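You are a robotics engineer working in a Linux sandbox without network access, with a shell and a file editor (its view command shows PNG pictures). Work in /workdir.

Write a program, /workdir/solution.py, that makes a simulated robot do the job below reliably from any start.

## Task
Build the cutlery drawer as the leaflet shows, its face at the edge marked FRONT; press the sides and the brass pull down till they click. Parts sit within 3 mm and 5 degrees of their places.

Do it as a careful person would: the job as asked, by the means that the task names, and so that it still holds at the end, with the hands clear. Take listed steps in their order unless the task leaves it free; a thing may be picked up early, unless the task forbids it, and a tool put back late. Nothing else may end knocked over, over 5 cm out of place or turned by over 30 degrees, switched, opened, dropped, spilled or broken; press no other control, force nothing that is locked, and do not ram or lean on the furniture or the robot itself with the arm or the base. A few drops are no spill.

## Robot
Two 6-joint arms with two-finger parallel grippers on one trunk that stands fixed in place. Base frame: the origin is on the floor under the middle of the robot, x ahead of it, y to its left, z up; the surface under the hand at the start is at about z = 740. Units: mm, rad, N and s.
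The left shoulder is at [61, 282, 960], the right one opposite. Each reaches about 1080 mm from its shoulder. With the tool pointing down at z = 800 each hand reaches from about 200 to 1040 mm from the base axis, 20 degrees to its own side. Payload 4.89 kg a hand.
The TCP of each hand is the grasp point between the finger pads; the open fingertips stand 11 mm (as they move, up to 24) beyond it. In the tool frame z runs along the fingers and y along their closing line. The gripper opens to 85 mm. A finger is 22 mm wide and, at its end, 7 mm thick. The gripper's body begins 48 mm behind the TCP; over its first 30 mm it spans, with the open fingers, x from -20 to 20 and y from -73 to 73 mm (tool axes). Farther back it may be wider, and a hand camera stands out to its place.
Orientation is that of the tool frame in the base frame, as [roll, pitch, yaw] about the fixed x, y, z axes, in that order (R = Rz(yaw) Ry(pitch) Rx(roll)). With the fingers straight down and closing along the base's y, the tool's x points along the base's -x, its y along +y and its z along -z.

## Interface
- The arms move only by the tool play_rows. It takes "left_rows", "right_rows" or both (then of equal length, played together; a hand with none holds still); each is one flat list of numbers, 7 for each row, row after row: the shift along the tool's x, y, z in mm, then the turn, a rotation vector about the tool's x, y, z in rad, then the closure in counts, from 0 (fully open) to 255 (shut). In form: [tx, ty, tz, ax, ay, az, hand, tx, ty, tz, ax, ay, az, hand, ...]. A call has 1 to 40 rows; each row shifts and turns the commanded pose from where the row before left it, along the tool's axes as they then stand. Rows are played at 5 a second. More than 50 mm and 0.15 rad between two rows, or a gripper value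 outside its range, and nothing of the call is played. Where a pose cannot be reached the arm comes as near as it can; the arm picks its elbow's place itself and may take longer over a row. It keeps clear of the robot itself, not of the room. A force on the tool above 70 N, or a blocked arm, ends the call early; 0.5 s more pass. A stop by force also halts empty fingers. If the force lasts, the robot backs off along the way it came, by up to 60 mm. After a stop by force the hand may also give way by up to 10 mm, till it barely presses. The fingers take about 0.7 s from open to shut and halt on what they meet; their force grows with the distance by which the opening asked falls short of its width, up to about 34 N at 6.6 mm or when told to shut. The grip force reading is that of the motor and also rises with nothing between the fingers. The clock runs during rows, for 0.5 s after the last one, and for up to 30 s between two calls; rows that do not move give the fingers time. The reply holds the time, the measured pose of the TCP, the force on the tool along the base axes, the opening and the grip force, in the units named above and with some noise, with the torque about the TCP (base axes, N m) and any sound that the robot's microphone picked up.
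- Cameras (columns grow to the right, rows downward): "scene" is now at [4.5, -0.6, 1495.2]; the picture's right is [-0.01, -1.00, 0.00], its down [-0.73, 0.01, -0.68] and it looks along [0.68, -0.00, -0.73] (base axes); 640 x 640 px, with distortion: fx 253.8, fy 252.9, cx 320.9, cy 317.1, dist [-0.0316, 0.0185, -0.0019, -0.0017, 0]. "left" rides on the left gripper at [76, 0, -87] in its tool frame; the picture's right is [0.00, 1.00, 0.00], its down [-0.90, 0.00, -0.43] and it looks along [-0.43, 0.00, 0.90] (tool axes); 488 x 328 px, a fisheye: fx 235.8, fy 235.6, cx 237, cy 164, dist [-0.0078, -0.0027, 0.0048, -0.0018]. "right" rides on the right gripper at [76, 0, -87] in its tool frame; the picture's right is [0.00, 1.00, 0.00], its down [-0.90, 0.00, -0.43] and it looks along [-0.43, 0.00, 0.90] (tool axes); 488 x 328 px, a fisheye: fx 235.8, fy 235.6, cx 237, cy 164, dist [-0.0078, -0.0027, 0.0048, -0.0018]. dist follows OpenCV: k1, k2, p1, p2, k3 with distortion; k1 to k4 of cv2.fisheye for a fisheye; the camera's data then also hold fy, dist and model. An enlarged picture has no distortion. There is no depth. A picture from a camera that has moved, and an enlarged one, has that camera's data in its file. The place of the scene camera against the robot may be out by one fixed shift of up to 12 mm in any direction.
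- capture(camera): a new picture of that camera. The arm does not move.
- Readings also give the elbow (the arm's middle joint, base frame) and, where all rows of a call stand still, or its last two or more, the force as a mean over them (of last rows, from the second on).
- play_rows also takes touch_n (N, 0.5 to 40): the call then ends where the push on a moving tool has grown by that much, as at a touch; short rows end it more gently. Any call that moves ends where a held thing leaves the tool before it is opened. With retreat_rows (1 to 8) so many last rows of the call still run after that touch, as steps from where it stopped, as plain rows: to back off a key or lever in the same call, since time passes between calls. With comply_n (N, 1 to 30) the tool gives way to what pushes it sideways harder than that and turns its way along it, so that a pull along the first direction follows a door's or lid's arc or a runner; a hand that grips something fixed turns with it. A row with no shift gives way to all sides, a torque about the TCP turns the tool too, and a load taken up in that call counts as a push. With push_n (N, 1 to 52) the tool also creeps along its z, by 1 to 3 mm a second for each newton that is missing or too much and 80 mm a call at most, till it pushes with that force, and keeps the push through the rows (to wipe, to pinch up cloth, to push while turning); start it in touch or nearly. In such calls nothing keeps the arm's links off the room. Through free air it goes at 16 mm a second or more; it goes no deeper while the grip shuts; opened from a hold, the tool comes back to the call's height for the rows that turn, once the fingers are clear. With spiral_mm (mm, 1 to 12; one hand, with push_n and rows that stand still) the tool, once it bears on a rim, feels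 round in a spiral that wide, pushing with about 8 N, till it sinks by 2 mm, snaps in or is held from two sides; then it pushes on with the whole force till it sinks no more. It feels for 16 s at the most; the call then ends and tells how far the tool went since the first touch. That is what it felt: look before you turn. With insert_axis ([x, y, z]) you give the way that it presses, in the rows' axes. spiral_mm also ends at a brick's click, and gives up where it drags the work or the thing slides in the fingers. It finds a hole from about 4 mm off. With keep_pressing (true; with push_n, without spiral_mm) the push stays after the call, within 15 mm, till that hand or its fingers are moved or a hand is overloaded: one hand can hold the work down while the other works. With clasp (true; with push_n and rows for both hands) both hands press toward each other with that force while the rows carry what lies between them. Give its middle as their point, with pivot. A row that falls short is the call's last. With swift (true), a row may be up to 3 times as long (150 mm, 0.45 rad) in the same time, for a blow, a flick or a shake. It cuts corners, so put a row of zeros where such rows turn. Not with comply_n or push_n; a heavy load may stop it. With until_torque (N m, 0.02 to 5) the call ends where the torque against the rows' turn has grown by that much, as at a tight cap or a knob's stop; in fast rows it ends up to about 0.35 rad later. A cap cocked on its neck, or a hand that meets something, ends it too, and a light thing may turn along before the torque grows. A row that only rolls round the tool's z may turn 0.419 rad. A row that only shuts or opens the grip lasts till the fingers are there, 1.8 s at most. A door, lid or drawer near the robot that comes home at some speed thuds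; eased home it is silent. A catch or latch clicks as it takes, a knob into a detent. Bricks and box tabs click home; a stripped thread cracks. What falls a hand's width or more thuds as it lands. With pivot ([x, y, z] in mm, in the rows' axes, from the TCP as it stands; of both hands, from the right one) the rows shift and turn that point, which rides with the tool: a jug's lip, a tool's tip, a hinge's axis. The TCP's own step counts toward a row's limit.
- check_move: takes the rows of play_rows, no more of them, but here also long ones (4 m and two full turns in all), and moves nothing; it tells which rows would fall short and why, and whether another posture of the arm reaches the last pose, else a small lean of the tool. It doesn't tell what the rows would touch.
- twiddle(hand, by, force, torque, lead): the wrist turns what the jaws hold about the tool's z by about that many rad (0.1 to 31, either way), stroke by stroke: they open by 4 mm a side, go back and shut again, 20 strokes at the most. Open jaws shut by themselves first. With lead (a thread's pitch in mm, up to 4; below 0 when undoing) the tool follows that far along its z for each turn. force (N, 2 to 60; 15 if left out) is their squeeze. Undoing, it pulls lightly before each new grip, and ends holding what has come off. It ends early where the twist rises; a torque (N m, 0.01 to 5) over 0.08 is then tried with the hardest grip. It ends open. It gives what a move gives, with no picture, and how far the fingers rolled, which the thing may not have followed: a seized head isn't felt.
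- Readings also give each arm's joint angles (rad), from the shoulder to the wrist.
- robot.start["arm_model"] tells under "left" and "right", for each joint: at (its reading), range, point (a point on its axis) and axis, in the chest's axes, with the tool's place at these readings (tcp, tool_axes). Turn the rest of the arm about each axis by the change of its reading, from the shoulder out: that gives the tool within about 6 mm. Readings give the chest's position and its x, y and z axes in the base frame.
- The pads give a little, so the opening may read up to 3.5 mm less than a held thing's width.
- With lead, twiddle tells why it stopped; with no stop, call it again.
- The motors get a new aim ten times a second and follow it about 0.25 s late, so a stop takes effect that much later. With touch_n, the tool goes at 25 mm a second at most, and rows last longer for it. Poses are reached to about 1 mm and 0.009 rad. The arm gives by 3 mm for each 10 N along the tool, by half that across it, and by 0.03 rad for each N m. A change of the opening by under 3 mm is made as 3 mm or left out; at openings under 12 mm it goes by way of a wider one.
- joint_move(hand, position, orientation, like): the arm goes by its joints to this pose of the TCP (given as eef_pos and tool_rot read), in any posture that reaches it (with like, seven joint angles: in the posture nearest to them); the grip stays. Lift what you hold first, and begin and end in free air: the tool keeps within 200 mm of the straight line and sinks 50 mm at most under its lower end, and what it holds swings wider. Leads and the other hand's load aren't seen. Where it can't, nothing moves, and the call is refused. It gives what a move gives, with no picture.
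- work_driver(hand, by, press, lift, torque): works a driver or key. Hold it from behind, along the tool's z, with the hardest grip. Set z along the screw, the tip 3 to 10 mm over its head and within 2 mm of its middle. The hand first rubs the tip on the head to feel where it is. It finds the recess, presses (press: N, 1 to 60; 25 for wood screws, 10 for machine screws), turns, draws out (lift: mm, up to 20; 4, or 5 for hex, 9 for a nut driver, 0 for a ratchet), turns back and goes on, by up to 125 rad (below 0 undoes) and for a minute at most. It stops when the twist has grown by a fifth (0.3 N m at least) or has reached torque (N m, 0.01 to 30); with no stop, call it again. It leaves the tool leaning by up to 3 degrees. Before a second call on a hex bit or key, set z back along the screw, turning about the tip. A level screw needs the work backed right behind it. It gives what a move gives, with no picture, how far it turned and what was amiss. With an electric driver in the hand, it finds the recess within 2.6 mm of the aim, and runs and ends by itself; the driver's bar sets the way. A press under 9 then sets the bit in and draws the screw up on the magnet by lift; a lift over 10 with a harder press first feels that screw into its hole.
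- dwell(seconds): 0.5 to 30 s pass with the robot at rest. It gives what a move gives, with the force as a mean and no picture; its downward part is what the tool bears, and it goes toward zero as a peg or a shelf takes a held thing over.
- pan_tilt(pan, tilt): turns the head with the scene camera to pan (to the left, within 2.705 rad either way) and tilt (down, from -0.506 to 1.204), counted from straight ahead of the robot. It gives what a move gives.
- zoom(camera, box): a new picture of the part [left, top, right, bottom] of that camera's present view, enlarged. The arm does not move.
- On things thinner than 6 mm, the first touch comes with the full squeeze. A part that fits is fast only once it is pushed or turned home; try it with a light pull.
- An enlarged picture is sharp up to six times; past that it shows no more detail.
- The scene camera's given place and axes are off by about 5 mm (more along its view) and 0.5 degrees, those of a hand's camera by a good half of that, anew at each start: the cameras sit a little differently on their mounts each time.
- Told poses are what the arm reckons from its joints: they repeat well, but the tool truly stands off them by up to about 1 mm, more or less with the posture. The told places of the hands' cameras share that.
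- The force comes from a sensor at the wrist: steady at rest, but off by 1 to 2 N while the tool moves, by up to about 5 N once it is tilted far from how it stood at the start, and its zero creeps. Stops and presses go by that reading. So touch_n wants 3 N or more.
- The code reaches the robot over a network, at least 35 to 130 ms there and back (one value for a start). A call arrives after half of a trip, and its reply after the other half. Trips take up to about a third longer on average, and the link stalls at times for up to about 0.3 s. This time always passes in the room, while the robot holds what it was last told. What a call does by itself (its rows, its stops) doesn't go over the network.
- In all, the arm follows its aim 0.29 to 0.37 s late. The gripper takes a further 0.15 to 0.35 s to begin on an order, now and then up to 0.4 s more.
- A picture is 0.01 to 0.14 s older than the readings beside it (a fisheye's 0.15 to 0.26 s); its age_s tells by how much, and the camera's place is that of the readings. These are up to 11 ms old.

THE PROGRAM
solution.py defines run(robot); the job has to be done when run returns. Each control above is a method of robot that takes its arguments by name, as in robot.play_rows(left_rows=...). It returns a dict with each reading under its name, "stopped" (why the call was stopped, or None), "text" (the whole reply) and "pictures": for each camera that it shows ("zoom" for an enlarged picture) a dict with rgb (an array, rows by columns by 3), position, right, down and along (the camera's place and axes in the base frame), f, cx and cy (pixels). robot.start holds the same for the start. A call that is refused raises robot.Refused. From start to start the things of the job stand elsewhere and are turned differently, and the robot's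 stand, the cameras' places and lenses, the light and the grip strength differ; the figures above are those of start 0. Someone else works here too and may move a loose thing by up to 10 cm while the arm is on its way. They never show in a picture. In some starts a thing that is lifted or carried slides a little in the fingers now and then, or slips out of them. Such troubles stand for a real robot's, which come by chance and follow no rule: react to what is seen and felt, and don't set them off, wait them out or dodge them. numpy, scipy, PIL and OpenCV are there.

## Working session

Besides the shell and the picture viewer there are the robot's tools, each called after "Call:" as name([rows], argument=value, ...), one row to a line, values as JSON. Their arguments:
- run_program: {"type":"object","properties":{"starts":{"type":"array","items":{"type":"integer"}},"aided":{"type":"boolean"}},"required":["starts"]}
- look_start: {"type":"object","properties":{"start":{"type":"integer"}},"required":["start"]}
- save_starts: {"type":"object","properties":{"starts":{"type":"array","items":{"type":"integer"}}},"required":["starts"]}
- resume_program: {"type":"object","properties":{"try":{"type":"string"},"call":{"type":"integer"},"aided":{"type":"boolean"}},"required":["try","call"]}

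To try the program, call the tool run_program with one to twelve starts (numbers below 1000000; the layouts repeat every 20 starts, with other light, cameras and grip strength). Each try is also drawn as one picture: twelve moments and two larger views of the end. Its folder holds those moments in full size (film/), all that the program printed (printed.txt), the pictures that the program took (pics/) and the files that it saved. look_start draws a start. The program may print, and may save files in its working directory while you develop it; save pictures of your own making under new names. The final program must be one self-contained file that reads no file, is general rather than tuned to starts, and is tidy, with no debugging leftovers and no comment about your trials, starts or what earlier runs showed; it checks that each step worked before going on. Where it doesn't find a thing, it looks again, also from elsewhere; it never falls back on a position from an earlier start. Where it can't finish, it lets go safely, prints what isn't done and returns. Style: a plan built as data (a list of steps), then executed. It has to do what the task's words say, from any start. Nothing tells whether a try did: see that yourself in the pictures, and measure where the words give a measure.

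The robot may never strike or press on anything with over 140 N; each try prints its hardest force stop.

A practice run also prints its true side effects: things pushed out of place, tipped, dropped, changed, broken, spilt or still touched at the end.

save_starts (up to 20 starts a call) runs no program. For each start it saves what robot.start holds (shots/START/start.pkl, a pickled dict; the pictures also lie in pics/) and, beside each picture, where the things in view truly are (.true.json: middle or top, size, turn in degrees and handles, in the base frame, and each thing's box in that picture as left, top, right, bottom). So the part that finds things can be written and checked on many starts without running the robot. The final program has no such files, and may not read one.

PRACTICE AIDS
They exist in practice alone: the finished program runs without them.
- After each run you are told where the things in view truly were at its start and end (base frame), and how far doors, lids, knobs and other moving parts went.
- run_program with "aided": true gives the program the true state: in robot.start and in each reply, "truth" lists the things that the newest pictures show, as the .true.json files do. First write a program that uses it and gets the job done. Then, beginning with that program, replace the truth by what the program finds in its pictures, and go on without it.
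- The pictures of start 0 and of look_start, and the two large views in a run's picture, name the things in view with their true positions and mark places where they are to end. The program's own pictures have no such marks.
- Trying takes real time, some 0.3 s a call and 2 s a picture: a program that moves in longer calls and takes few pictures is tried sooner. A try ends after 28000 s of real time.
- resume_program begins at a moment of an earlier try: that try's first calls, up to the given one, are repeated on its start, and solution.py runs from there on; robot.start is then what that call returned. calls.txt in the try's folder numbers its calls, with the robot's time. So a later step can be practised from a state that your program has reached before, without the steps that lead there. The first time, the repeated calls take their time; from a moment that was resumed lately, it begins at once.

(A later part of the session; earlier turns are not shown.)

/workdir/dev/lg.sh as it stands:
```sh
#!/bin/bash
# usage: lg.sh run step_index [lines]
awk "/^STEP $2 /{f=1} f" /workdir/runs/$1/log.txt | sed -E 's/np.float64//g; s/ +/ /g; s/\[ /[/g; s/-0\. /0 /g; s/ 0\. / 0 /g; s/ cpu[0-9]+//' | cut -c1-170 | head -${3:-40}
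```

Call:
run_program(starts=[250,251,252,253,254,255,256,257,258,259])

```text
start 250: the program ran to its end; ended at 888 s after 527 calls; force stops 0; side effects: none; picture: runs/047_start250/film.png
truly, at the start (base frame, mm): drawer bottom middle [736.0, 31.0, 746.0], turned 93.0 degrees; inner front middle [625.0, -295.0, 784.0], turned -90.0 degrees; drawer back middle [670.0, -295.0, 784.0], turned -90.0 degrees; cross divider middle [508.0, -86.0, 762.0], turned 63.0 degrees; long divider middle [715.0, 310.0, 772.0], turned 0.0 degrees; long divider middle [715.0, 348.0, 772.0], turned 0.0 degrees; long divider middle [715.0, 386.0, 772.0], turned 0.0 degrees; short divider middle [669.0, 424.0, 772.0], turned 0.0 degrees; short divider middle [761.0, 424.0, 772.0], turned 0.0 degrees; drawer face middle [732.0, -295.0, 797.0], turned -90.0 degrees; top till middle [864.0, -386.0, 751.0], turned -105.0 degrees; left drawer side middle [715.0, 269.0, 779.0], turned -90.0 degrees; right drawer side middle [715.0, 225.0, 779.0], turned -90.0 degrees; edge pull middle [973.0, 335.0, 748.0], turned -147.0 degrees
truly, at the end (base frame, mm): drawer bottom middle [670.0, 10.0, 746.0], turned 92.0 degrees; inner front middle [793.0, 14.0, 786.0], turned 92.0 degrees; drawer back middle [546.0, 6.0, 786.0], turned 92.0 degrees; cross divider middle [612.0, 8.0, 774.0], turned 92.0 degrees; long divider middle [704.0, -47.0, 774.0], turned 2.0 degrees; long divider middle [702.0, 11.0, 774.0], turned 2.0 degrees; long divider middle [700.0, 69.0, 774.0], turned 2.0 degrees; short divider middle [581.0, -32.0, 774.0], turned 2.0 degrees; short divider middle [577.0, 46.0, 774.0], turned 2.0 degrees; drawer face middle [803.0, 14.0, 790.0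], turned 92.0 degrees; top till middle [582.0, 7.0, 808.0], turned -88.0 degrees; left drawer side middle [674.0, -113.0, 782.0], turned 92.0 degrees; right drawer side middle [665.0, 133.0, 782.0], turned 92.0 degrees; edge pull middle [825.0, 15.0, 829.0], turned 92.0 degrees

start 251: the program ran to its end; ended at 910 s after 536 calls; force stops 0; side effects: none; picture: runs/047_start251/film.png
truly, at the start (base frame, mm): drawer bottom middle [701.0, 65.0, 746.0], turned -83.0 degrees; inner front middle [625.0, -245.0, 784.0], turned -90.0 degrees; drawer back middle [670.0, -245.0, 784.0], turned -90.0 degrees; cross divider middle [516.0, -213.0, 762.0], turned -130.0 degrees; long divider middle [715.0, 360.0, 772.0], turned 0.0 degrees; long divider middle [715.0, 398.0, 772.0], turned 0.0 degrees; long divider middle [715.0, 436.0, 772.0], turned 0.0 degrees; short divider middle [669.0, 474.0, 772.0], turned 0.0 degrees; short divider middle [761.0, 474.0, 772.0], turned 0.0 degrees; drawer face middle [732.0, -245.0, 797.0], turned -90.0 degrees; top till middle [961.0, -244.0, 751.0], turned -86.0 degrees; left drawer side middle [715.0, 319.0, 779.0], turned -90.0 degrees; right drawer side middle [715.0, 275.0, 779.0], turned -90.0 degrees; edge pull middle [968.0, 450.0, 748.0], turned -26.0 degrees; leaflet middle [988.0, 121.0, 873.0], turned -96.0 degrees
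truly, at the end (base frame, mm): drawer bottom middle [657.0, 70.0, 746.0], turned -80.0 degrees; inner front middle [535.0, 49.0, 786.0], turned -80.0 degrees; drawer back middle [778.0, 92.0, 786.0], turned -80.0 degrees; cross divider middle [714.0, 81.0, 774.0], turned 100.0 degrees; long divider middle [615.0, 122.0, 774.0], turned 10.0 degrees; long divider middle [624.0, 65.0, 774.0], turned 10.0 degrees; long divider middle [635.0, 8.0, 774.0], turned 10.0 degrees; short divider middle [739.0, 125.0, 774.0], turned 10.0 degrees; short divider middle [753.0, 48.0, 774.0], turned 10.0 degrees; drawer face middle [525.0, 47.0, 790.0], turned -80.0 degrees; top till middle [743.0, 85.0, 808.0], turned -80.0 degrees; left drawer side middle [635.0, 191.0, 782.0], turned -80.0 degrees; right drawer side middle [679.0, -51.0, 782.0], turned -80.0 degrees; edge pull middle [505.0, 43.0, 829.0], turned -80.0 degrees

start 252: the program ran to its end; ended at 905 s after 500 calls; force stops 0; side effects: none; picture: runs/047_start252/film.png
truly, at the start (base frame, mm): drawer bottom middle [629.0, -112.0, 746.0], turned 178.0 degrees; inner front middle [625.0, -445.0, 784.0], turned -90.0 degrees; drawer back middle [670.0, -445.0, 784.0], turned -90.0 degrees; cross divider middle [519.0, -386.0, 762.0], turned 58.0 degrees; long divider middle [715.0, 160.0, 772.0], turned 0.0 degrees; long divider middle [715.0, 198.0, 772.0], turned 0.0 degrees; long divider middle [715.0, 236.0, 772.0], turned 0.0 degrees; short divider middle [669.0, 274.0, 772.0], turned 0.0 degrees; short divider middle [761.0, 274.0, 772.0], turned 0.0 degrees; drawer face middle [732.0, -445.0, 797.0], turned -90.0 degrees; top till middle [883.0, -400.0, 751.0], turned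 91.0 degrees; left drawer side middle [715.0, 119.0, 779.0], turned -90.0 degrees; right drawer side middle [715.0, 75.0, 779.0], turned -90.0 degrees; edge pull middle [840.0, 349.0, 748.0], turned -9.0 degrees
truly, at the end (base frame, mm): drawer bottom middle [630.0, -129.0, 746.0], turned 178.0 degrees; inner front middle [635.0, -6.0, 786.0], turned 178.0 degrees; drawer back middle [626.0, -252.0, 786.0], turned 178.0 degrees; cross divider middle [628.0, -187.0, 774.0], turned 178.0 degrees; long divider middle [690.0, -99.0, 774.0], turned -92.0 degrees; long divider middle [574.0, -95.0, 774.0], turned -92.0 degrees; long divider middle [632.0, -97.0, 774.0], turned -92.0 degrees; short divider middle [666.0, -221.0, 774.0], turned -93.0 degrees; short divider middle [588.0, -218.0, 774.0], turned -92.0 degrees; drawer face middle [635.0, 4.0, 790.0], turned 178.0 degrees; top till middle [627.0, -217.0, 808.0], turned 178.0 degrees; left drawer side middle [753.0, -134.0, 782.0], turned 178.0 degrees; right drawer side middle [507.0, -124.0, 782.0], turned 178.0 degrees; edge pull middle [636.0, 25.0, 830.0], turned 178.0 degrees

start 253: the program ran to its end; ended at 892 s after 572 calls; force stops 0; side effects: none; picture: runs/047_start253/film.png
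truly, at the start (base frame, mm): drawer bottom middle [804.0, -12.0, 746.0], turned 84.0 degrees; inner front middle [775.0, -345.0, 784.0], turned -90.0 degrees; drawer back middle [820.0, -345.0, 784.0], turned -90.0 degrees; cross divider middle [651.0, -299.0, 762.0], turned -62.0 degrees; long divider middle [865.0, 260.0, 772.0], turned 0.0 degrees; long divider middle [865.0, 298.0, 772.0], turned 0.0 degrees; long divider middle [865.0, 336.0, 772.0], turned 0.0 degrees; short divider middle [819.0, 374.0, 772.0], turned 0.0 degrees; short divider middle [911.0, 374.0, 772.0], turned 0.0 degrees; drawer face middle [882.0, -345.0, 797.0], turned -90.0 degrees; top till middle [1017.0, -411.0, 751.0], turned 64.0 degrees; left drawer side middle [865.0, 219.0, 779.0], turned -90.0 degrees; right drawer side middle [865.0, 175.0, 779.0], turned -90.0 degrees; edge pull middle [950.0, 460.0, 748.0], turned -65.0 degrees
truly, at the end (base frame, mm): drawer bottom middle [749.0, -12.0, 746.0], turned 84.0 degrees; inner front middle [871.0, -25.0, 786.0], turned 84.0 degrees; drawer back middle [626.0, 1.0, 786.0], turned 84.0 degrees; cross divider middle [691.0, -6.0, 774.0], turned 83.0 degrees; long divider middle [774.0, -73.0, 774.0], turned -6.0 degrees; long divider middle [781.0, -16.0, 774.0], turned -6.0 degrees; long divider middle [787.0, 42.0, 774.0], turned -6.0 degrees; short divider middle [654.0, -41.0, 774.0], turned -6.0 degrees; short divider middle [664.0, 37.0, 774.0], turned -6.0 degrees; drawer face middle [881.0, -27.0, 790.0], turned 84.0 degrees; top till middle [662.0, -3.0, 808.0], turned 84.0 degrees; left drawer side middle [735.0, -134.0, 782.0], turned 84.0 degrees; right drawer side middle [762.0, 110.0, 782.0], turned 84.0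 degrees; edge pull middle [901.0, -30.0, 830.0], turned 84.0 degrees

start 254: the program ran to its end; ended at 1212 s after 638 calls; force stops 0; side effects: none; picture: runs/047_start254/film.png
truly, at the start (base frame, mm): drawer bottom middle [754.0, -78.0, 746.0], turned -95.0 degrees; inner front middle [725.0, -395.0, 784.0], turned -90.0 degrees; drawer back middle [770.0, -395.0, 784.0], turned -90.0 degrees; cross divider middle [611.0, -333.0, 746.0], turned 103.0 degrees; long divider middle [815.0, 210.0, 772.0], turned 0.0 degrees; long divider middle [815.0, 248.0, 772.0], turned 0.0 degrees; long divider middle [815.0, 286.0, 772.0], turned 0.0 degrees; short divider middle [769.0, 324.0, 772.0], turned 0.0 degrees; short divider middle [861.0, 324.0, 772.0], turned 0.0 degrees; drawer face middle [832.0, -395.0, 797.0], turned -90.0 degrees; top till middle [928.0, -402.0, 751.0], turned -81.0 degrees; left drawer side middle [815.0, 169.0, 779.0], turned -90.0 degrees; right drawer side middle [815.0, 125.0, 779.0], turned -90.0 degrees; edge pull middle [1039.0, 317.0, 748.0], turned -20.0 degrees
truly, at the end (base frame, mm): drawer bottom middle [711.0, -81.0, 746.0], turned -94.0 degrees; inner front middle [588.0, -72.0, 786.0], turned -94.0 degrees; drawer back middle [833.0, -91.0, 786.0], turned -95.0 degrees; cross divider middle [769.0, -86.0, 774.0], turned -94.0 degrees; long divider middle [684.0, -21.0, 774.0], turned -5.0 degrees; long divider middle [674.0, -137.0, 774.0], turned -4.0 degrees; long divider middle [678.0, -79.0, 774.0], turned -4.0 degrees; short divider middle [805.0, -50.0, 774.0], turned -4.0 degrees; short divider middle [798.0, -127.0, 774.0], turned -4.0 degrees; drawer face middle [577.0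, -70.0, 790.0], turned -94.0 degrees; top till middle [799.0, -88.0, 808.0], turned -94.0 degrees; left drawer side middle [720.0, 41.0, 782.0], turned -95.0 degrees; right drawer side middle [701.0, -204.0, 782.0], turned -95.0 degrees; edge pull middle [556.0, -68.0, 829.0], turned -94.0 degrees

start 255: the program ran to its end; ended at 852 s after 500 calls; force stops 0; side effects: none; picture: runs/047_start255/film.png
truly, at the start (base frame, mm): drawer bottom middle [783.0, -29.0, 746.0], turned -100.0 degrees; inner front middle [725.0, -345.0, 784.0], turned -90.0 degrees; drawer back middle [770.0, -345.0, 784.0], turned -90.0 degrees; cross divider middle [617.0, -324.0, 762.0], turned -93.0 degrees; long divider middle [815.0, 260.0, 772.0], turned 0.0 degrees; long divider middle [815.0, 298.0, 772.0], turned 0.0 degrees; long divider middle [815.0, 336.0, 772.0], turned 0.0 degrees; short divider middle [769.0, 374.0, 772.0], turned 0.0 degrees; short divider middle [861.0, 374.0, 772.0], turned 0.0 degrees; drawer face middle [832.0, -345.0, 797.0], turned -90.0 degrees; top till middle [986.0, -425.0, 751.0], turned 53.0 degrees; left drawer side middle [815.0, 219.0, 779.0], turned -90.0 degrees; right drawer side middle [815.0, 175.0, 779.0], turned -90.0 degrees; edge pull middle [635.0, 302.0, 748.0], turned -104.0 degrees
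truly, at the end (base frame, mm): drawer bottom middle [738.0, -28.0, 746.0], turned -98.0 degrees; inner front middle [616.0, -10.0, 786.0], turned -98.0 degrees; drawer back middle [860.0, -46.0, 786.0], turned -99.0 degrees; cross divider middle [795.0, -37.0, 774.0], turned -98.0 degrees; long divider middle [715.0, 34.0, 774.0], turned -8.0 degrees; long divider middle [706.0, -23.0, 774.0], turned -8.0 degrees; long divider middle [698.0, -80.0, 774.0], turned -9.0 degrees; short divider middle [834.0, -3.0, 774.0], turned -8.0 degrees; short divider middle [822.0, -80.0, 774.0], turned -8.0 degrees; drawer face middle [607.0, -8.0, 790.0], turned -98.0 degrees; top till middle [826.0, -41.0, 808.0], turned 81.0 degrees; left drawer side middle [756.0, 94.0, 782.0], turned -98.0 degrees; right drawer side middle [720.0, -150.0, 782.0], turned -98.0 degrees; edge pull middle [586.0, -5.0, 830.0], turned -98.0 degrees

start 256: the program ran to its end; ended at 887 s after 514 calls; force stops 0; side effects: none; picture: runs/047_start256/film.png
truly, at the start (base frame, mm): drawer bottom middle [708.0, -55.0, 746.0], turned -87.0 degrees; inner front middle [625.0, -395.0, 784.0], turned -90.0 degrees; drawer back middle [670.0, -395.0, 784.0], turned -90.0 degrees; cross divider middle [580.0, -395.0, 772.0], turned -90.0 degrees; long divider middle [715.0, 210.0, 772.0], turned 0.0 degrees; long divider middle [715.0, 248.0, 772.0], turned 0.0 degrees; long divider middle [715.0, 286.0, 772.0], turned 0.0 degrees; short divider middle [669.0, 324.0, 772.0], turned 0.0 degrees; short divider middle [761.0, 324.0, 772.0], turned 0.0 degrees; drawer face middle [732.0, -395.0, 797.0], turned -90.0 degrees; top till middle [838.0, -354.0, 751.0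], turned -110.0 degrees; left drawer side middle [715.0, 169.0, 779.0], turned -90.0 degrees; right drawer side middle [715.0, 125.0, 779.0], turned -90.0 degrees; edge pull middle [775.0, 401.0, 748.0], turned 86.0 degrees
truly, at the end (base frame, mm): drawer bottom middle [669.0, -82.0, 746.0], turned -92.0 degrees; inner front middle [545.0, -77.0, 786.0], turned -92.0 degrees; drawer back middle [792.0, -86.0, 786.0], turned -92.0 degrees; cross divider middle [727.0, -84.0, 774.0], turned -92.0 degrees; long divider middle [638.0, -23.0, 774.0], turned -2.0 degrees; long divider middle [636.0, -81.0, 774.0], turned -2.0 degrees; long divider middle [635.0, -139.0, 774.0], turned -2.0 degrees; short divider middle [761.0, -46.0, 774.0], turned -2.0 degrees; short divider middle [758.0, -124.0, 774.0], turned -2.0 degrees; drawer face middle [535.0, -77.0, 790.0], turned -92.0 degrees; top till middle [756.0, -86.0, 808.0], turned -92.0 degrees; left drawer side middle [673.0, 41.0, 782.0], turned -92.0 degrees; right drawer side middle [664.0, -205.0, 782.0], turned -92.0 degrees; edge pull middle [514.0, -76.0, 829.0], turned -92.0 degrees

start 257: the program ran to its end; ended at 934 s after 555 calls; force stops 0; side effects: none; picture: runs/047_start257/film.png
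truly, at the start (base frame, mm): drawer bottom middle [806.0, 4.0, 746.0], turned 93.0 degrees; inner front middle [725.0, -345.0, 784.0], turned -90.0 degrees; drawer back middle [770.0, -345.0, 784.0], turned -90.0 degrees; cross divider middle [787.0, -172.0, 762.0], turned -179.0 degrees; long divider middle [815.0, 260.0, 772.0], turned 0.0 degrees; long divider middle [815.0, 298.0, 772.0], turned 0.0 degrees; long divider middle [815.0, 336.0, 772.0], turned 0.0 degrees; short divider middle [769.0, 374.0, 772.0], turned 0.0 degrees; short divider middle [861.0, 374.0, 772.0], turned 0.0 degrees; drawer face middle [832.0, -345.0, 797.0], turned -90.0 degrees; top till middle [1002.0, -367.0, 751.0], turned -158.0 degrees; left drawer side middle [815.0, 219.0, 779.0], turned -90.0 degrees; right drawer side middle [815.0, 175.0, 779.0], turned -90.0 degrees; edge pull middle [1100.0, 312.0, 748.0], turned -172.0 degrees
truly, at the end (base frame, mm): drawer bottom middle [717.0, -52.0, 746.0], turned 93.0 degrees; inner front middle [840.0, -44.0, 786.0], turned 93.0 degrees; drawer back middle [594.0, -60.0, 786.0], turned 93.0 degrees; cross divider middle [659.0, -56.0, 774.0], turned 94.0 degrees; long divider middle [753.0, -108.0, 774.0], turned 4.0 degrees; long divider middle [749.0, -50.0, 774.0], turned 4.0 degrees; long divider middle [745.0, 8.0, 774.0], turned 4.0 degrees; drawer face middle [851.0, -44.0, 790.0], turned 93.0 degrees; top till middle [630.0, -57.0, 808.0], turned -86.0 degrees; left drawer side middle [724.0, -175.0, 782.0], turned 94.0 degrees; right drawer side middle [709.0, 71.0, 782.0], turned 94.0 degrees; edge pull middle [872.0, -43.0, 829.0], turned 93.0 degrees

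start 258: the program ran to its end; ended at 832 s after 517 calls; force stops 0; side effects: none; picture: runs/047_start258/film.png
truly, at the start (base frame, mm): drawer bottom middle [673.0, 20.0, 746.0], turned -3.0 degrees; inner front middle [625.0, -295.0, 784.0], turned -90.0 degrees; drawer back middle [670.0, -295.0, 784.0], turned -90.0 degrees; cross divider middle [477.0, -164.0, 762.0], turned -101.0 degrees; long divider middle [715.0, 310.0, 772.0], turned 0.0 degrees; long divider middle [715.0, 348.0, 772.0], turned 0.0 degrees; long divider middle [715.0, 386.0, 772.0], turned 0.0 degrees; short divider middle [669.0, 424.0, 772.0], turned 0.0 degrees; short divider middle [761.0, 424.0, 772.0], turned 0.0 degrees; drawer face middle [732.0, -295.0, 797.0], turned -90.0 degrees; top till middle [956.0, -303.0, 751.0], turned 133.0 degrees; left drawer side middle [715.0, 269.0, 779.0], turned -90.0 degrees; right drawer side middle [715.0, 225.0, 779.0], turned -90.0 degrees; edge pull middle [877.0, 378.0, 748.0], turned -34.0 degrees
truly, at the end (base frame, mm): drawer bottom middle [673.0, 20.0, 746.0], turned -3.0 degrees; inner front middle [666.0, -103.0, 786.0], turned -3.0 degrees; drawer back middle [679.0, 143.0, 786.0], turned -3.0 degrees; cross divider middle [676.0, 78.0, 774.0], turned -3.0 degrees; long divider middle [613.0, -10.0, 774.0], turned -93.0 degrees; long divider middle [729.0, -16.0, 774.0], turned -93.0 degrees; long divider middle [671.0, -13.0, 774.0], turned -93.0 degrees; short divider middle [639.0, 113.0, 774.0], turned -93.0 degrees; short divider middle [716.0, 108.0, 774.0], turned -93.0 degrees; drawer face middle [666.0, -114.0, 790.0], turned -3.0 degrees; top till middle [678.0, 106.0, 808.0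], turned 177.0 degrees; left drawer side middle [550.0, 26.0, 782.0], turned -3.0 degrees; right drawer side middle [796.0, 13.0, 782.0], turned -3.0 degrees; edge pull middle [665.0, -135.0, 829.0], turned -3.0 degrees

start 259: the program ran to its end; ended at 782 s after 494 calls; force stops 0; side effects: none; picture: runs/047_start259/film.png
truly, at the start (base frame, mm): drawer bottom middle [733.0, 29.0, 746.0], turned -175.0 degrees; inner front middle [625.0, -295.0, 784.0], turned -90.0 degrees; drawer back middle [670.0, -295.0, 784.0], turned -90.0 degrees; cross divider middle [518.0, -118.0, 762.0], turned -121.0 degrees; long divider middle [715.0, 310.0, 772.0], turned 0.0 degrees; long divider middle [715.0, 348.0, 772.0], turned 0.0 degrees; long divider middle [715.0, 386.0, 772.0], turned 0.0 degrees; short divider middle [669.0, 424.0, 772.0], turned 0.0 degrees; short divider middle [761.0, 424.0, 772.0], turned 0.0 degrees; drawer face middle [732.0, -295.0, 797.0], turned -90.0 degrees; top till middle [926.0, -271.0, 751.0], turned 26.0 degrees; left drawer side middle [715.0, 269.0, 779.0], turned -90.0 degrees; right drawer side middle [715.0, 225.0, 779.0], turned -90.0 degrees; edge pull middle [958.0, 444.0, 748.0], turned 11.0 degrees
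truly, at the end (base frame, mm): drawer bottom middle [726.0, 14.0, 746.0], turned -175.0 degrees; inner front middle [716.0, 137.0, 786.0], turned -175.0 degrees; drawer back middle [738.0, -109.0, 786.0], turned -175.0 degrees; cross divider middle [732.0, -44.0, 774.0], turned -175.0 degrees; long divider middle [782.0, 51.0, 774.0], turned -85.0 degrees; long divider middle [666.0, 42.0, 774.0], turned -85.0 degrees; long divider middle [724.0, 47.0, 774.0], turned -85.0 degrees; short divider middle [774.0, -72.0, 774.0], turned -85.0 degrees; short divider middle [696.0, -80.0, 774.0], turned -85.0 degrees; drawer face middle [715.0, 147.0, 790.0], turned -175.0 degrees; top till middle [735.0, -73.0, 808.0], turned 5.0 degrees; left drawer side middle [849.0, 25.0, 782.0], turned -175.0 degrees; right drawer side middle [604.0, 3.0, 782.0], turned -175.0 degrees; edge pull middle [713.0, 167.0, 830.0], turned -175.0 degrees
```

```bash
cd /workdir; cat dev/brief.sh; bash dev/brief.sh $(ls runs | grep ^047) | cut -c1-200 | head -120
```

```text
#!/bin/bash
# usage: brief.sh run_folder...  : one line a step
cd /workdir/runs
for r in "$@"; do echo "== $r $(tail -1 $r/log.txt | cut -c1-30)"; awk '/^STEP/{printf "| %s%s ", substr($4,1,2), substr($5,1,1)} /^   short/{printf "%s ",$2} /heard (snap|click)/{printf "snap "} /TESTDROP/{printf "TD "} /heard thud/{printf "THUD "} /SETBACK/{sub("SETBACK ","");printf "<%s> ",$0} /\] (find|hand_over|drag|set_down|press) /{printf "%s ",$4} /Traceback/{printf "EXC "} /passed its limit|blocked/{printf "FORCE "} END{print ""}' $r/log.txt | cut -c1-900; done
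== 047_start250 end 888 527 cpu 109.353954309
|  |  set_down drag | les 1.3 press snap | ris 1.1 press snap | inf -0.2 | ba -0.2 | crd -0.2 | lod 0.8 | lod 0.1 | lod -0.3 | shd 0.1 | shd -0.2 | fa -0.1 | pu 1.1 press snap | ti -0.5 |  |  
== 047_start251 end 910 536 cpu 117.483053365
|  |  set_down <the cross divider slipped out of the right hand> find drag | les 2.2 press snap | ris 1.1 press snap | inf -0.2 | ba 65.3 65.3 0.9 | crd hand_over 0.1 | lod 0.6 | lod 5.2 | lod 0.0 | s
== 047_start252 end 905 500 cpu 133.374588501
|  |  set_down drag | les 1.6 press snap | ris 2.3 press snap | inf -0.2 | ba 0.8 | crd -0.2 | lod -0.3 | lod 0.2 | lod -0.2 | shd 0.1 | shd -0.1 | fa 0.2 | pu 0.5 press snap | ti -0.7 |  |  
== 047_start253 end 892 572 cpu 71.908654387
|  |  drag | les 10.5 1.5 press snap | ris hand_over 1.7 press snap | inf 0.1 | ba -0.5 | crd -0.6 | lod -1.2 | lod -0.8 | lod -0.2 | shd -0.7 | shd -0.4 | fa 16.0 -0.1 | pu set_down 0.5 press snap | 
== 047_start254 end 1212 638 cpu 198.847105289
|  |  set_down drag | les <the left side slipped out of the left hand> find drag THUD find hand_over <the left side slipped out of the left hand> find 1.1 press snap | ris 1.8 press snap | inf 0.2 | b
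== 047_start255 end 852 500 cpu 108.10773619
|  |  drag | les 1.4 press snap | ris 1.4 press snap | inf 0.0 | ba 0.0 | crd -0.1 | lod 0.0 | lod -0.3 press | lod -0.4 | shd 0.1 | shd -0.2 | fa -0.4 | pu 1.3 press snap | ti -0.3 |  |  
== 047_start256 end 887 514 cpu 154.532326407
|  |  drag | les 1.7 press snap | ris 1.8 press snap | inf -0.1 | ba 0.5 | crd -0.2 | lod -0.2 | lod -0.4 | lod 0.1 | shd -0.1 | shd -0.2 | fa -0.9 | pu 0.7 press snap | ti <the till isn't where it wa
== 047_start257 end 934 555 cpu 95.023271723
|  |  set_down drag | les 1.1 press snap | ris 1.4 press snap | inf -0.2 | ba -0.4 | crd 0.0 | lod 0.2 | lod 0.2 | lod 0.1 | shd 0.1 | shd 0.4 | fa -0.7 | pu drag find 1.0 press snap | ti 0.2 <the til
== 047_start258 end 832 517 cpu 68.564194992
|  |  set_down | les 1.8 press snap | ris 1.3 press snap | inf -0.1 | ba -0.3 | crd -0.6 | lod -0.8 | lod -0.4 | lod -0.3 | shd 44.3 -0.7 | shd -0.4 | fa 0.1 | pu 1.2 press snap | ti -0.5 |  |  
== 047_start259 end 782 494 cpu 70.313496129
|  |  set_down drag | les 1.8 press snap | ris 1.7 press snap | inf 0.0 | ba 0.5 | crd -0.2 | lod -0.1 | lod -0.2 | lod 0.3 | shd 0.1 | shd -0.1 | fa -0.4 | pu 0.8 press snap | ti -0.6 |  |  
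```

```bash
cd /workdir; bash dev/brief.sh 047_start251 047_start253 047_start254 047_start256 047_start257; for r in runs/047*; do echo $r; cat $r/printed.txt | tail -8; done
```

```text
== 047_start251 end 910 536 cpu 117.483053365
|  |  set_down <the cross divider slipped out of the right hand> find drag | les 2.2 press snap | ris 1.1 press snap | inf -0.2 | ba 65.3 65.3 0.9 | crd hand_over 0.1 | lod 0.6 | lod 5.2 | lod 0.0 | shd 0.1 | shd -0.1 | fa -0.3 | pu 1.0 press snap | ti -0.4 |  |  
== 047_start253 end 892 572 cpu 71.908654387
|  |  drag | les 10.5 1.5 press snap | ris hand_over 1.7 press snap | inf 0.1 | ba -0.5 | crd -0.6 | lod -1.2 | lod -0.8 | lod -0.2 | shd -0.7 | shd -0.4 | fa 16.0 -0.1 | pu set_down 0.5 press snap | ti -0.4 |  |  
== 047_start254 end 1212 638 cpu 198.847105289
|  |  set_down drag | les <the left side slipped out of the left hand> find drag THUD find hand_over <the left side slipped out of the left hand> find 1.1 press snap | ris 1.8 press snap | inf 0.2 | ba -0.2 | crd hand_over 0.1 | lod -0.1 | lod 18.0 -0.4 | lod -0.2 | shd -0.1 | shd 0.1 | fa -0.2 | pu -0.1 press snap | ti -0.3 |  |  
== 047_start256 end 887 514 cpu 154.532326407
|  |  drag | les 1.7 press snap | ris 1.8 press snap | inf -0.1 | ba 0.5 | crd -0.2 | lod -0.2 | lod -0.4 | lod 0.1 | shd -0.1 | shd -0.2 | fa -0.9 | pu 0.7 press snap | ti <the till isn't where it was> find -0.4 |  |  
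== 047_start257 end 934 555 cpu 95.023271723
|  |  set_down drag | les 1.1 press snap | ris 1.4 press snap | inf -0.2 | ba -0.4 | crd 0.0 | lod 0.2 | lod 0.2 | lod 0.1 | shd 0.1 | shd 0.4 | fa -0.7 | pu drag find 1.0 press snap | ti 0.2 <the till doesn't go home> -0.8 |  |  
runs/047_start250
runs/047_start251
runs/047_start252
runs/047_start253
runs/047_start254
runs/047_start255
runs/047_start256
runs/047_start257
runs/047_start258
runs/047_start259
```

View /workdir/runs/047_start257/film.png

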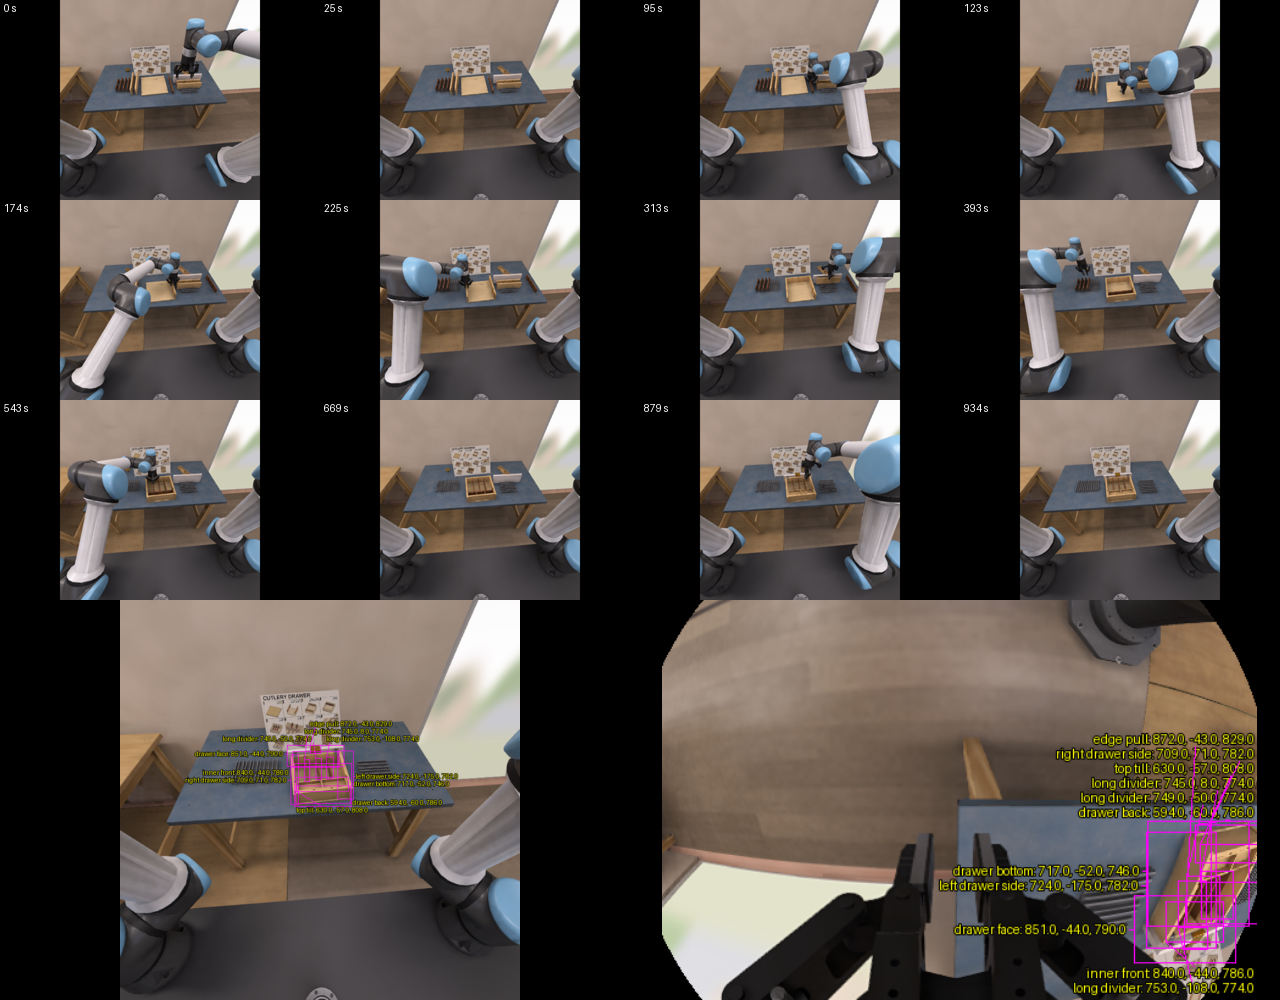

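```bash
cd /workdir; bash dev/lg.sh 047_start257 14 80 | cut -c1-220
```

```text
STEP 14 #487 till
[828s #487] build_in till
[828s #487] pick till
 scores ((0.93), (0.93))
 confirm [-0.6 0.3 0 0 0 -0.7] err None
 scores ((0.9), (0.76))
 confirm [0.1 0 0. 0 0 -0.5] err None
transfer right 4.012325865268103
[853s #501] insert right till 
 drawer 0.68
 part 0.88 [-0.2 -0.3 -0.2 0 3.7 0.1] err None drawer [0.1 0.3 -0.9] err None
 drawer 0.69
 part 0.89 [0.3 0.2 0.1 0 0.5 -0.1] err None drawer [-0.1 -0.1 0.2] err None
 rim 18.5 force [-0.4 -0.4 0 ] [0.05, -0.04, 0.02]
 short 0.2 (0, 0)
[875s #515] secure till till
[875s #515] inspect till 
 drawer 0.70
 part 0.94 [-0.1 -2.4 -0.5 1.8 2. -0.2] err None drawer [0.2 0.5 -0.5] err None
 off [-0.3 -2.1 -0.5 1.8 2. -0.1]
SETBACK the till doesn't go home
[876s #518] get_clear
[876s #518] build_in till
[876s #518] secure till till
[876s #518] inspect till 
 drawer 0.69
 part 0.93 [0. -1.8 -0.4 1.8 -0.8 3.1] err None drawer [0 0.6 -0.2] err None
 off [-0.3 -2. -0.5 1.8 -0.8 2.2]
[879s #522] pick till
 scores ((0.9), (0.9))
 confirm [0.5 -0.8 0 -1.8 0.7 1.6] err None
 scores ((0.92), (0.9))
 confirm [0.1 0.2 0 -1.1 -0.2 1.2] err None
transfer left 0.00012564180163607275
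[902s #534] insert left till 
 drawer 0.77
 part 0.85 [0.9 -1. -0.2 -6.9 -0.2 -0.1] err None drawer [1. -0.3 0.9] err None
 drawer 0.86
 part 0.86 [0. 0.2 0.1 0.8 0 0 ] err None drawer [-0.3 -0.4 -0.3] err None
 rim 18.5 force [1.3 -0.3 0.4] [0.01, 0.07, -0.01]
 rim 18.5 force [0.8 -0.1 0.4] [-0.03, 0.0, -0.02]
 short -0.8 (0, 0)
[926s #550] secure till till
[926s #550] inspect till 
 drawer 0.81
 part 0.90 [0. -1. -0.8 0.6 -0.5 6.5] err None drawer [0.2 0.6 0.2] err None
 off [0.1 -1.2 -0.8 0.6 -0.5 6.8]
STEP 15 #553 
STEP 16 #553 
[927s #553] get_clear
end 934 555 cpu 95.023271723
```

```bash
cd /workdir; cat src/85_skills.py
```

```text
# ---------------------------------------------------------------------------------------------
# What the hands do
# ---------------------------------------------------------------------------------------------

def slid(sinks, tilts, slips):
    """The fit of a load that may have sunk, turned and slipped along between the pads."""
    return Refit((1.5, 0.7, 4.0, 0.0005, 0.05, 0.0005),
                 [[shift(z=-sink) @ spin(Y, tilt) for sink in sinks for tilt in tilts],
                  [shift(slip) for slip in slips]])


STILL_HELD = Refit((0.4, 0.05, 0.6, 0.0005, 0.002, 0.0005), [[shift()]], DOUBTFUL)
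SLID = slid((0, 6), (0, -0.07, 0.07, -0.18, 0.18), (0, -2.5, 2.5))
SLID_FAR = slid((-6, 0, 6, 12, 18), (0, -0.1, 0.1, -0.26, 0.26), range(-48, 49, 3))
SEATED = Refit((1.5, 1.5, 4.0, 0.03, 0.03, 0.01),
               [[shift(z=rise) for rise in (0, 5, 11)] + [shift(y=off) for off in (-9, -4, 4, 9)]])
NUDGES = ((0, 0), (0, 0), (0, -1.5), (0, 1.5), (2, 0), (-2, 0), (0, -2.8), (0, 2.8))
SHAKES = ((0, 0, -1), (1.2, 0, -1.5), (0, 1.2, -1.5), (-1.2, 0, -2), (0, -1.2, -2), (0, 0, -3),
          (0, 0, -4.5))
SHOWING_ROOM = ((0, 0), (40, 0), (0, 40), (40, 80), (100, 80), (170, 80))
LOOK_DISTANCE = 110.0
GIVE = 0.26
FIRM, GENTLE = 50.0, 12.0


def stand_off(cell, tool, opening):
    """The tool's pose, backed off till the fingers, open or shut, are clear of everything."""
    obstacles, fingers = cell.world.obstacles(), gripper_boxes(opening) + gripper_boxes(0)
    poses = [tool @ shift(z=-back) for back in np.arange(15.0, 120.0, 3.0)]
    return next((pose for pose in poses if fingers.at(pose).gap(obstacles) > 6), poses[-1])


def close_on(arm, part, grasp):
    """Slide the open fingers over the part and shut them on it."""
    start = arm.aim
    met = arm.touch(part.pose @ grasp.tool, 8)
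    if not met:
        arm.set_opening(0)
    if met or abs(arm.opening - grasp.width) > 3.5:
        part.misses += (part.pose @ grasp.tool,)
        arm.set_opening(grasp.opening)
        arm.move(start, step=15.0)
        raise Setback(f"the {arm.side} hand got no hold of the {part.name}")
    error = difference(arm.pose, part.pose @ grasp.tool) * (1, 0, 1, 0, 1, 0)
    arm.load, arm.grasp = part, grasp
    arm.hold = inverse(grasp.tool @ make_pose(error[:3], error[3:]))


def take(cell, arm, part, grasp):
    """Look at the part from some way off and from close by, then take hold of it."""
    arm.set_opening(grasp.opening)
    cell.travel(arm, within_reach(arm, part.pose @ grasp.tool @ shift(z=-LOOK_DISTANCE)))
    pictures, least = cell.close_ups(arm, part), 0.3 if holder(cell.arms, part) else 0.42
    confirm(cell.world, part, pictures, least)
    cell.travel(arm, stand_off(cell, part.pose @ grasp.tool, grasp.opening))
    confirm(cell.world, part, cell.close_ups(arm, part), least, earlier=pictures)
    arm.move(stand_off(cell, part.pose @ grasp.tool, grasp.opening))
    close_on(arm, part, grasp)


def let_go(cell, arm):
    """Open the fingers and draw them off the part."""
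    arm.load = None
    arm.set_opening(arm.grasp.opening)
    arm.move(stand_off(cell, arm.aim, arm.grasp.opening), step=15.0)


def lift(cell, arm):
    """Raise the load straight up till it is free."""
    part, start = arm.load, arm.aim
    height = free_height(part.boxes(), cell.world.obstacles(without=[part]), 6.0) + 10
    if arm.touch(raised(start, height), 15):
        arm.touch(start, 15)
        let_go(cell, arm)
        raise Setback(f"the {part.name} is stuck")


def pick(cell, transfer, part):
    """Pick the part up, unless the arm holds it already."""
    if transfer.arm.load is not part:
        cell.engage(transfer.arm)
        take(cell, transfer.arm, part, transfer.grasp)
        lift(cell, transfer.arm)


def show_load(cell, arm):
    """If the scene camera sees a thin load edge on, turn it; returns whether it was turned."""
    place, obstacles = arm.load.pose[:3, 3], cell.world.obstacles(without=[arm.load])
    sight = unit(cell.overview.eye - place)
    if arm.grasp.width > 20 or abs(arm.aim[:3, 1] @ sight) > 0.4:
        return False
    for (inward, rise), turn in itertools.product(SHOWING_ROOM, (0.5, -0.5, 0.8, -0.8, 1.2, -1.2)):
        nearer = place + inward * toward_base(arm, place) + rise * Z
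        pose = shift(*nearer) @ spin(Z, turn) @ shift(*-place) @ arm.aim
        posture = arm.posture(pose)
        if (abs(pose[:3, 1] @ sight) > 0.5 and clearance(arm.moving().at(pose), obstacles) > 12
                and posture.easy and abs(posture.turn - arm.posture(arm.aim).turn) < 2):
            cell.travel(arm, pose)
            return True
    return False


def measure_load(cell, arm, with_drawer=False, edge_on=False):
    """Measure how the load sits between the pads, along which it may have slid."""
    world, part, tool = cell.world, arm.load, arm.pose
    pictures = cell.close_ups(arm, part, [part, *world.built] if with_drawer else [part])
    drawer = measure_drawer(world, pictures, [pictures[-1].mount]) if with_drawer else []
    pivot = tool @ shift(z=6) @ spin(Y, np.arctan2(tool[2, 0], tool[2, 2]))
    refits = [STILL_HELD, SLID, SLID_FAR] if edge_on else [SLID, SLID_FAR]
    measure_part(world, part, pictures, pivot, refits, drawer)
    arm.hold = inverse(tool) @ part.pose


def set_down(cell, arm, goal):
    """Carry the load to a place on the table and leave it there."""
    part = arm.load
    cell.travel(arm, raised(goal, TRAVEL_MARGIN + 5) @ inverse(arm.hold))
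    show_load(cell, arm)
    measure_load(cell, arm)
    cell.travel(arm, raised(goal, 8) @ inverse(arm.hold))
    arm.touch(raised(goal, -6) @ inverse(arm.hold), 4)
    part.pose = goal
    let_go(cell, arm)


def lay_down(cell, arm):
    """Lower the load where it is till it is borne, and leave it to settle."""
    part = arm.load
    arm.touch(raised(arm.aim, TABLE - arm.moving().at(arm.aim).lowest()), 5)
    let_go(cell, arm)
    part.lose()


def hand_over(cell, part, giver, meeting, taker):
    """Pass the part from one hand to the other."""
    pick(cell, giver, part)
    cell.travel(giver.arm, meeting @ inverse(giver.arm.hold))
    measure_load(cell, giver.arm)
    expected = part.pose
    try:
        take(cell, taker.arm, part, taker.grasp)
    finally:
        fingers = gripper_boxes(giver.grasp.opening).at(giver.arm.pose)
        if part.pose is None or fingers.gap(part.boxes()) < 1:
            part.pose = expected
        giver.arm.hold = inverse(giver.arm.pose) @ part.pose
    let_go(cell, giver.arm)
    cell.travel(giver.arm, giver.arm.aim @ shift(z=-50))
    cell.rest(giver.arm)


def line_up(cell, arm, tool_at, height):
    """Bring the load to this height over its seat, and correct its place by sight."""
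    world, part = cell.world, arm.load
    cell.travel(arm, tool_at(height + 20))
    edge_on = show_load(cell, arm)
    measure_load(cell, arm, with_drawer=True)
    if edge_on:
        cell.travel(arm, tool_at(height + 20))
    for _ in range(4):
        arm.move(tool_at(height))
        expected = inverse(world.bottom.pose) @ part.pose
        measure_load(cell, arm, with_drawer=True, edge_on=edge_on)
        if apart(part.shape, inverse(world.bottom.pose) @ part.pose, expected) < 1.5:
            break
    arm.move(tool_at(height))


def ease_down(arm, tool_at, way, free):
    """Lower the load through heights and offsets, and at the last one give way to what pushes it
    aside.  Returns how much harder it is borne than when it hung free."""
    for _ in range(4):
        poses = [tool_at(*place) for place in way for _ in range(2)]
        if arm.play(poses + poses[-1:] * 4, touch_n=20):
            return np.inf
        push, way = arm.force - free, way[-1:]
        log('   rim', way[0][0], 'force', push, arm.link.readings[arm.side + "_moment"])
        if np.hypot(*push[:2]) < 1.1:
            break
        arm.hold = inverse(arm.aim) @ shift(*-unit(push * (1, 1, 0))) @ arm.aim @ arm.hold
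    return push[2]


def pass_rim(arm, tool_at, rim):
    """Ease the load past a rim, shaking it a little, and in a deep groove also past its taper;
    returns whether it goes freely."""
    arm.play([arm.aim] * 6)
    free, shakes = arm.force, [(rim + z, x, y) for x, y, z in SHAKES]
    return (not arm.touch(tool_at(rim + 1.5), 8) and ease_down(arm, tool_at, shakes, free) < 1.4
            and (rim < 40 or ease_down(arm, tool_at, [(rim - 7,), (rim - 10,)], free) < 6))


def insert(cell, arm, step, seat):
    """Hold the load over its seat, line it up by sight and lower it in.  If it catches on a rim,
    try again, later also a little aside."""
    world, part, top = cell.world, arm.load, step.rims[0]

    def tool_at(height, x=0.0, y=0.0):
        over = shift(x, y - step.lead * np.clip(height / top, 0, 1), height)
        return world.bottom.pose @ over @ seat @ shift(*nudge) @ inverse(arm.hold)

    cell.engage(arm)
    for nudge in NUDGES:
        line_up(cell, arm, tool_at, top + 5)
        seen = arm.hold
        if all(pass_rim(arm, tool_at, rim) for rim in step.rims):
            if step.rub:
                arm.touch(tool_at(1), 5)
                arm.play([tool_at(1, step.rub * x) for x in (0, 0.5, 1, 1, 0, -1, -1, -1, 0, 0)])
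            arm.touch(tool_at(-3), 20 if part.shape.catches else 10)
        short = (inverse(world.bottom.pose) @ part.pose)[2, 3] - seat[2, 3]
        log('   short %.1f' % short, nudge)
        if cell.clicked or short < min(step.rims[-1] / 2, 12):
            return let_go(cell, arm)
        arm.hold = seen
        arm.move(raised(arm.aim, top + 20 - short), step=14.0)
    world.drawer_doubted = True
    raise Setback(f"the {part.name} doesn't go in")


def fingertip_on(cell, places, dragged=()):
    """Set shut fingertips on the first of the places; returns their arm and its force reading
    from before the touch."""
    plan = plan_fingertip(cell.arms, places, cell.world.obstacles(without=dragged),
                          joined(part.boxes() for part in dragged))
    if plan is None:
        raise Setback("no hand reaches the place to press on")
    arm, pose = plan
    cell.engage(arm)
    arm.set_opening(0)
    if arm.opening > 3.5:
        arm.set_opening(arm.opening + 18)
        raise Setback(f"something is still between the fingers of the {arm.side} hand")
    cell.travel(arm, raised(pose, 15))
    free = arm.force
    if not arm.touch(raised(pose, -12), 5):
        arm.move(raised(pose, 15))
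        raise Setback("there was nothing to press on")
    return arm, free


def press(cell, part, place, force):
    """Press on a place on the part's top, harder and harder up to the force or till it clicks.
    The push is aimed into the bottom, so as not to lever the drawer.  Returns the tool's pose."""
    bottom, point = cell.world.bottom.pose, carry(part.pose, (*place, part.shape.half[2]))
    foot = carry(bottom, np.clip(carry(inverse(bottom), point), -123, 123) * (1, 1, 0))
    arm, free = fingertip_on(cell, [point])
    start, latched = arm.aim, cell.link.latched
    excess = gripper_boxes(0).at(start).gap(part.boxes())
    log('   excess at touch %.1f' % excess)
    if excess > 3.2:
        part.pose = raised(part.pose, excess)
        raise Setback(f"the {part.name} stands higher than it seemed")
    for _ in range(12):
        push = arm.force - free
        wanted = min(push[2] + 20, force + 7) * unit(point - foot)
        log('   pressing', arm.pose[:3, 3] - start[:3, 3], arm.aim[:3, 3] - start[:3, 3], push, 'wanted', wanted)
        if (push[2] > force or cell.link.latched != latched
                or arm.play([shift(*(GIVE * (push - wanted))) @ arm.aim] * 3)):
            break
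    pressed = arm.pose
    log('   pressed', arm.pose[:3, 3] - start[:3, 3], arm.force - free, 'excess %.1f' % gripper_boxes(0).at(pressed).gap(part.boxes()))
    arm.move(start, raised(start, 15), step=15.0)
    return pressed


def click_home(cell, parts):
    """Press on the first of the parts, and on all of them if a catch has popped open, till all
    catches hold; returns whether they do."""
    parts = [part for part in parts if part.shape.catches]
    suspects = parts if cell.link.popped else parts[:1]
    for part, place in ((part, place) for part in suspects for place in part.shape.catches):
        if cell.link.latched < len(parts):
            press(cell, part, place, FIRM)
    return cell.link.latched >= len(parts)


def drag(cell, part, place, way, force):
    """Draw a part over the table with the fingertips, from a place on its top or behind it."""
    arm, _ = fingertip_on(cell, np.linspace(place, place + way, 6), [part])
    if place[2] > TABLE:
        poses = arm.way(arm.aim, shift(*way) @ arm.aim, max(5.0, np.linalg.norm(way) / 36))
        arm.play([arm.aim] * 3 + poses, push_n=force, touch_n=force + 18)
    else:
        arm.move(raised(arm.aim, 3))
        arm.touch(shift(*way) @ arm.aim, force + 10)
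    part.pose = shift(*way) @ part.pose
    arm.move(raised(arm.aim, 30), step=15.0)


def inspect(cell, part, seat):
    """Look at a part in its seat; returns its shift and turn from there."""
    world, place = cell.world, part.pose[:3, 3]
    arm = min(cell.arms, key=lambda arm: np.linalg.norm(arm.aim[:3, 3] - place))
    if np.linalg.norm(arm.aim[:3, 3] - place) < 150:
        cell.travel(arm, within_reach(arm, arm.aim @ shift(z=-60)))
    else:
        cell.view(arm, place, 220)
    pictures = cell.close_ups(arm, part, [part, *world.built])
    drawer = measure_drawer(world, pictures, [pictures[-1].mount])
    part.pose = world.bottom.pose @ seat
    score = measure_part(world, part, pictures, part.pose, [SEATED], drawer)
    if score < 0.35 and not cell.clicked:
        part.lose()
        raise Setback(f"the {part.name} isn't in its seat")
    log('   off', (difference(part.pose, world.bottom.pose @ seat) * K6).round(1))
    return difference(part.pose, world.bottom.pose @ seat)


def get_clear(cell):
    """Raise the hands that are low."""
    world = cell.world
    for arm in cell.arms:
        arm.aim = arm.pose
        boxes = arm.moving().at(arm.aim)
        if boxes.lowest() < TABLE + 110:
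            height = free_height(boxes, world.obstacles(without=[arm.load]), 8.0)
            arm.touch(raised(arm.aim, height + (0 if arm.load else 15)), 15)
        if not arm.load and arm.aim[2, 3] < TABLE + 140:
            cell.travel(arm, within_reach(arm, raised(arm.aim, TABLE + 150 - arm.aim[2, 3])))
```

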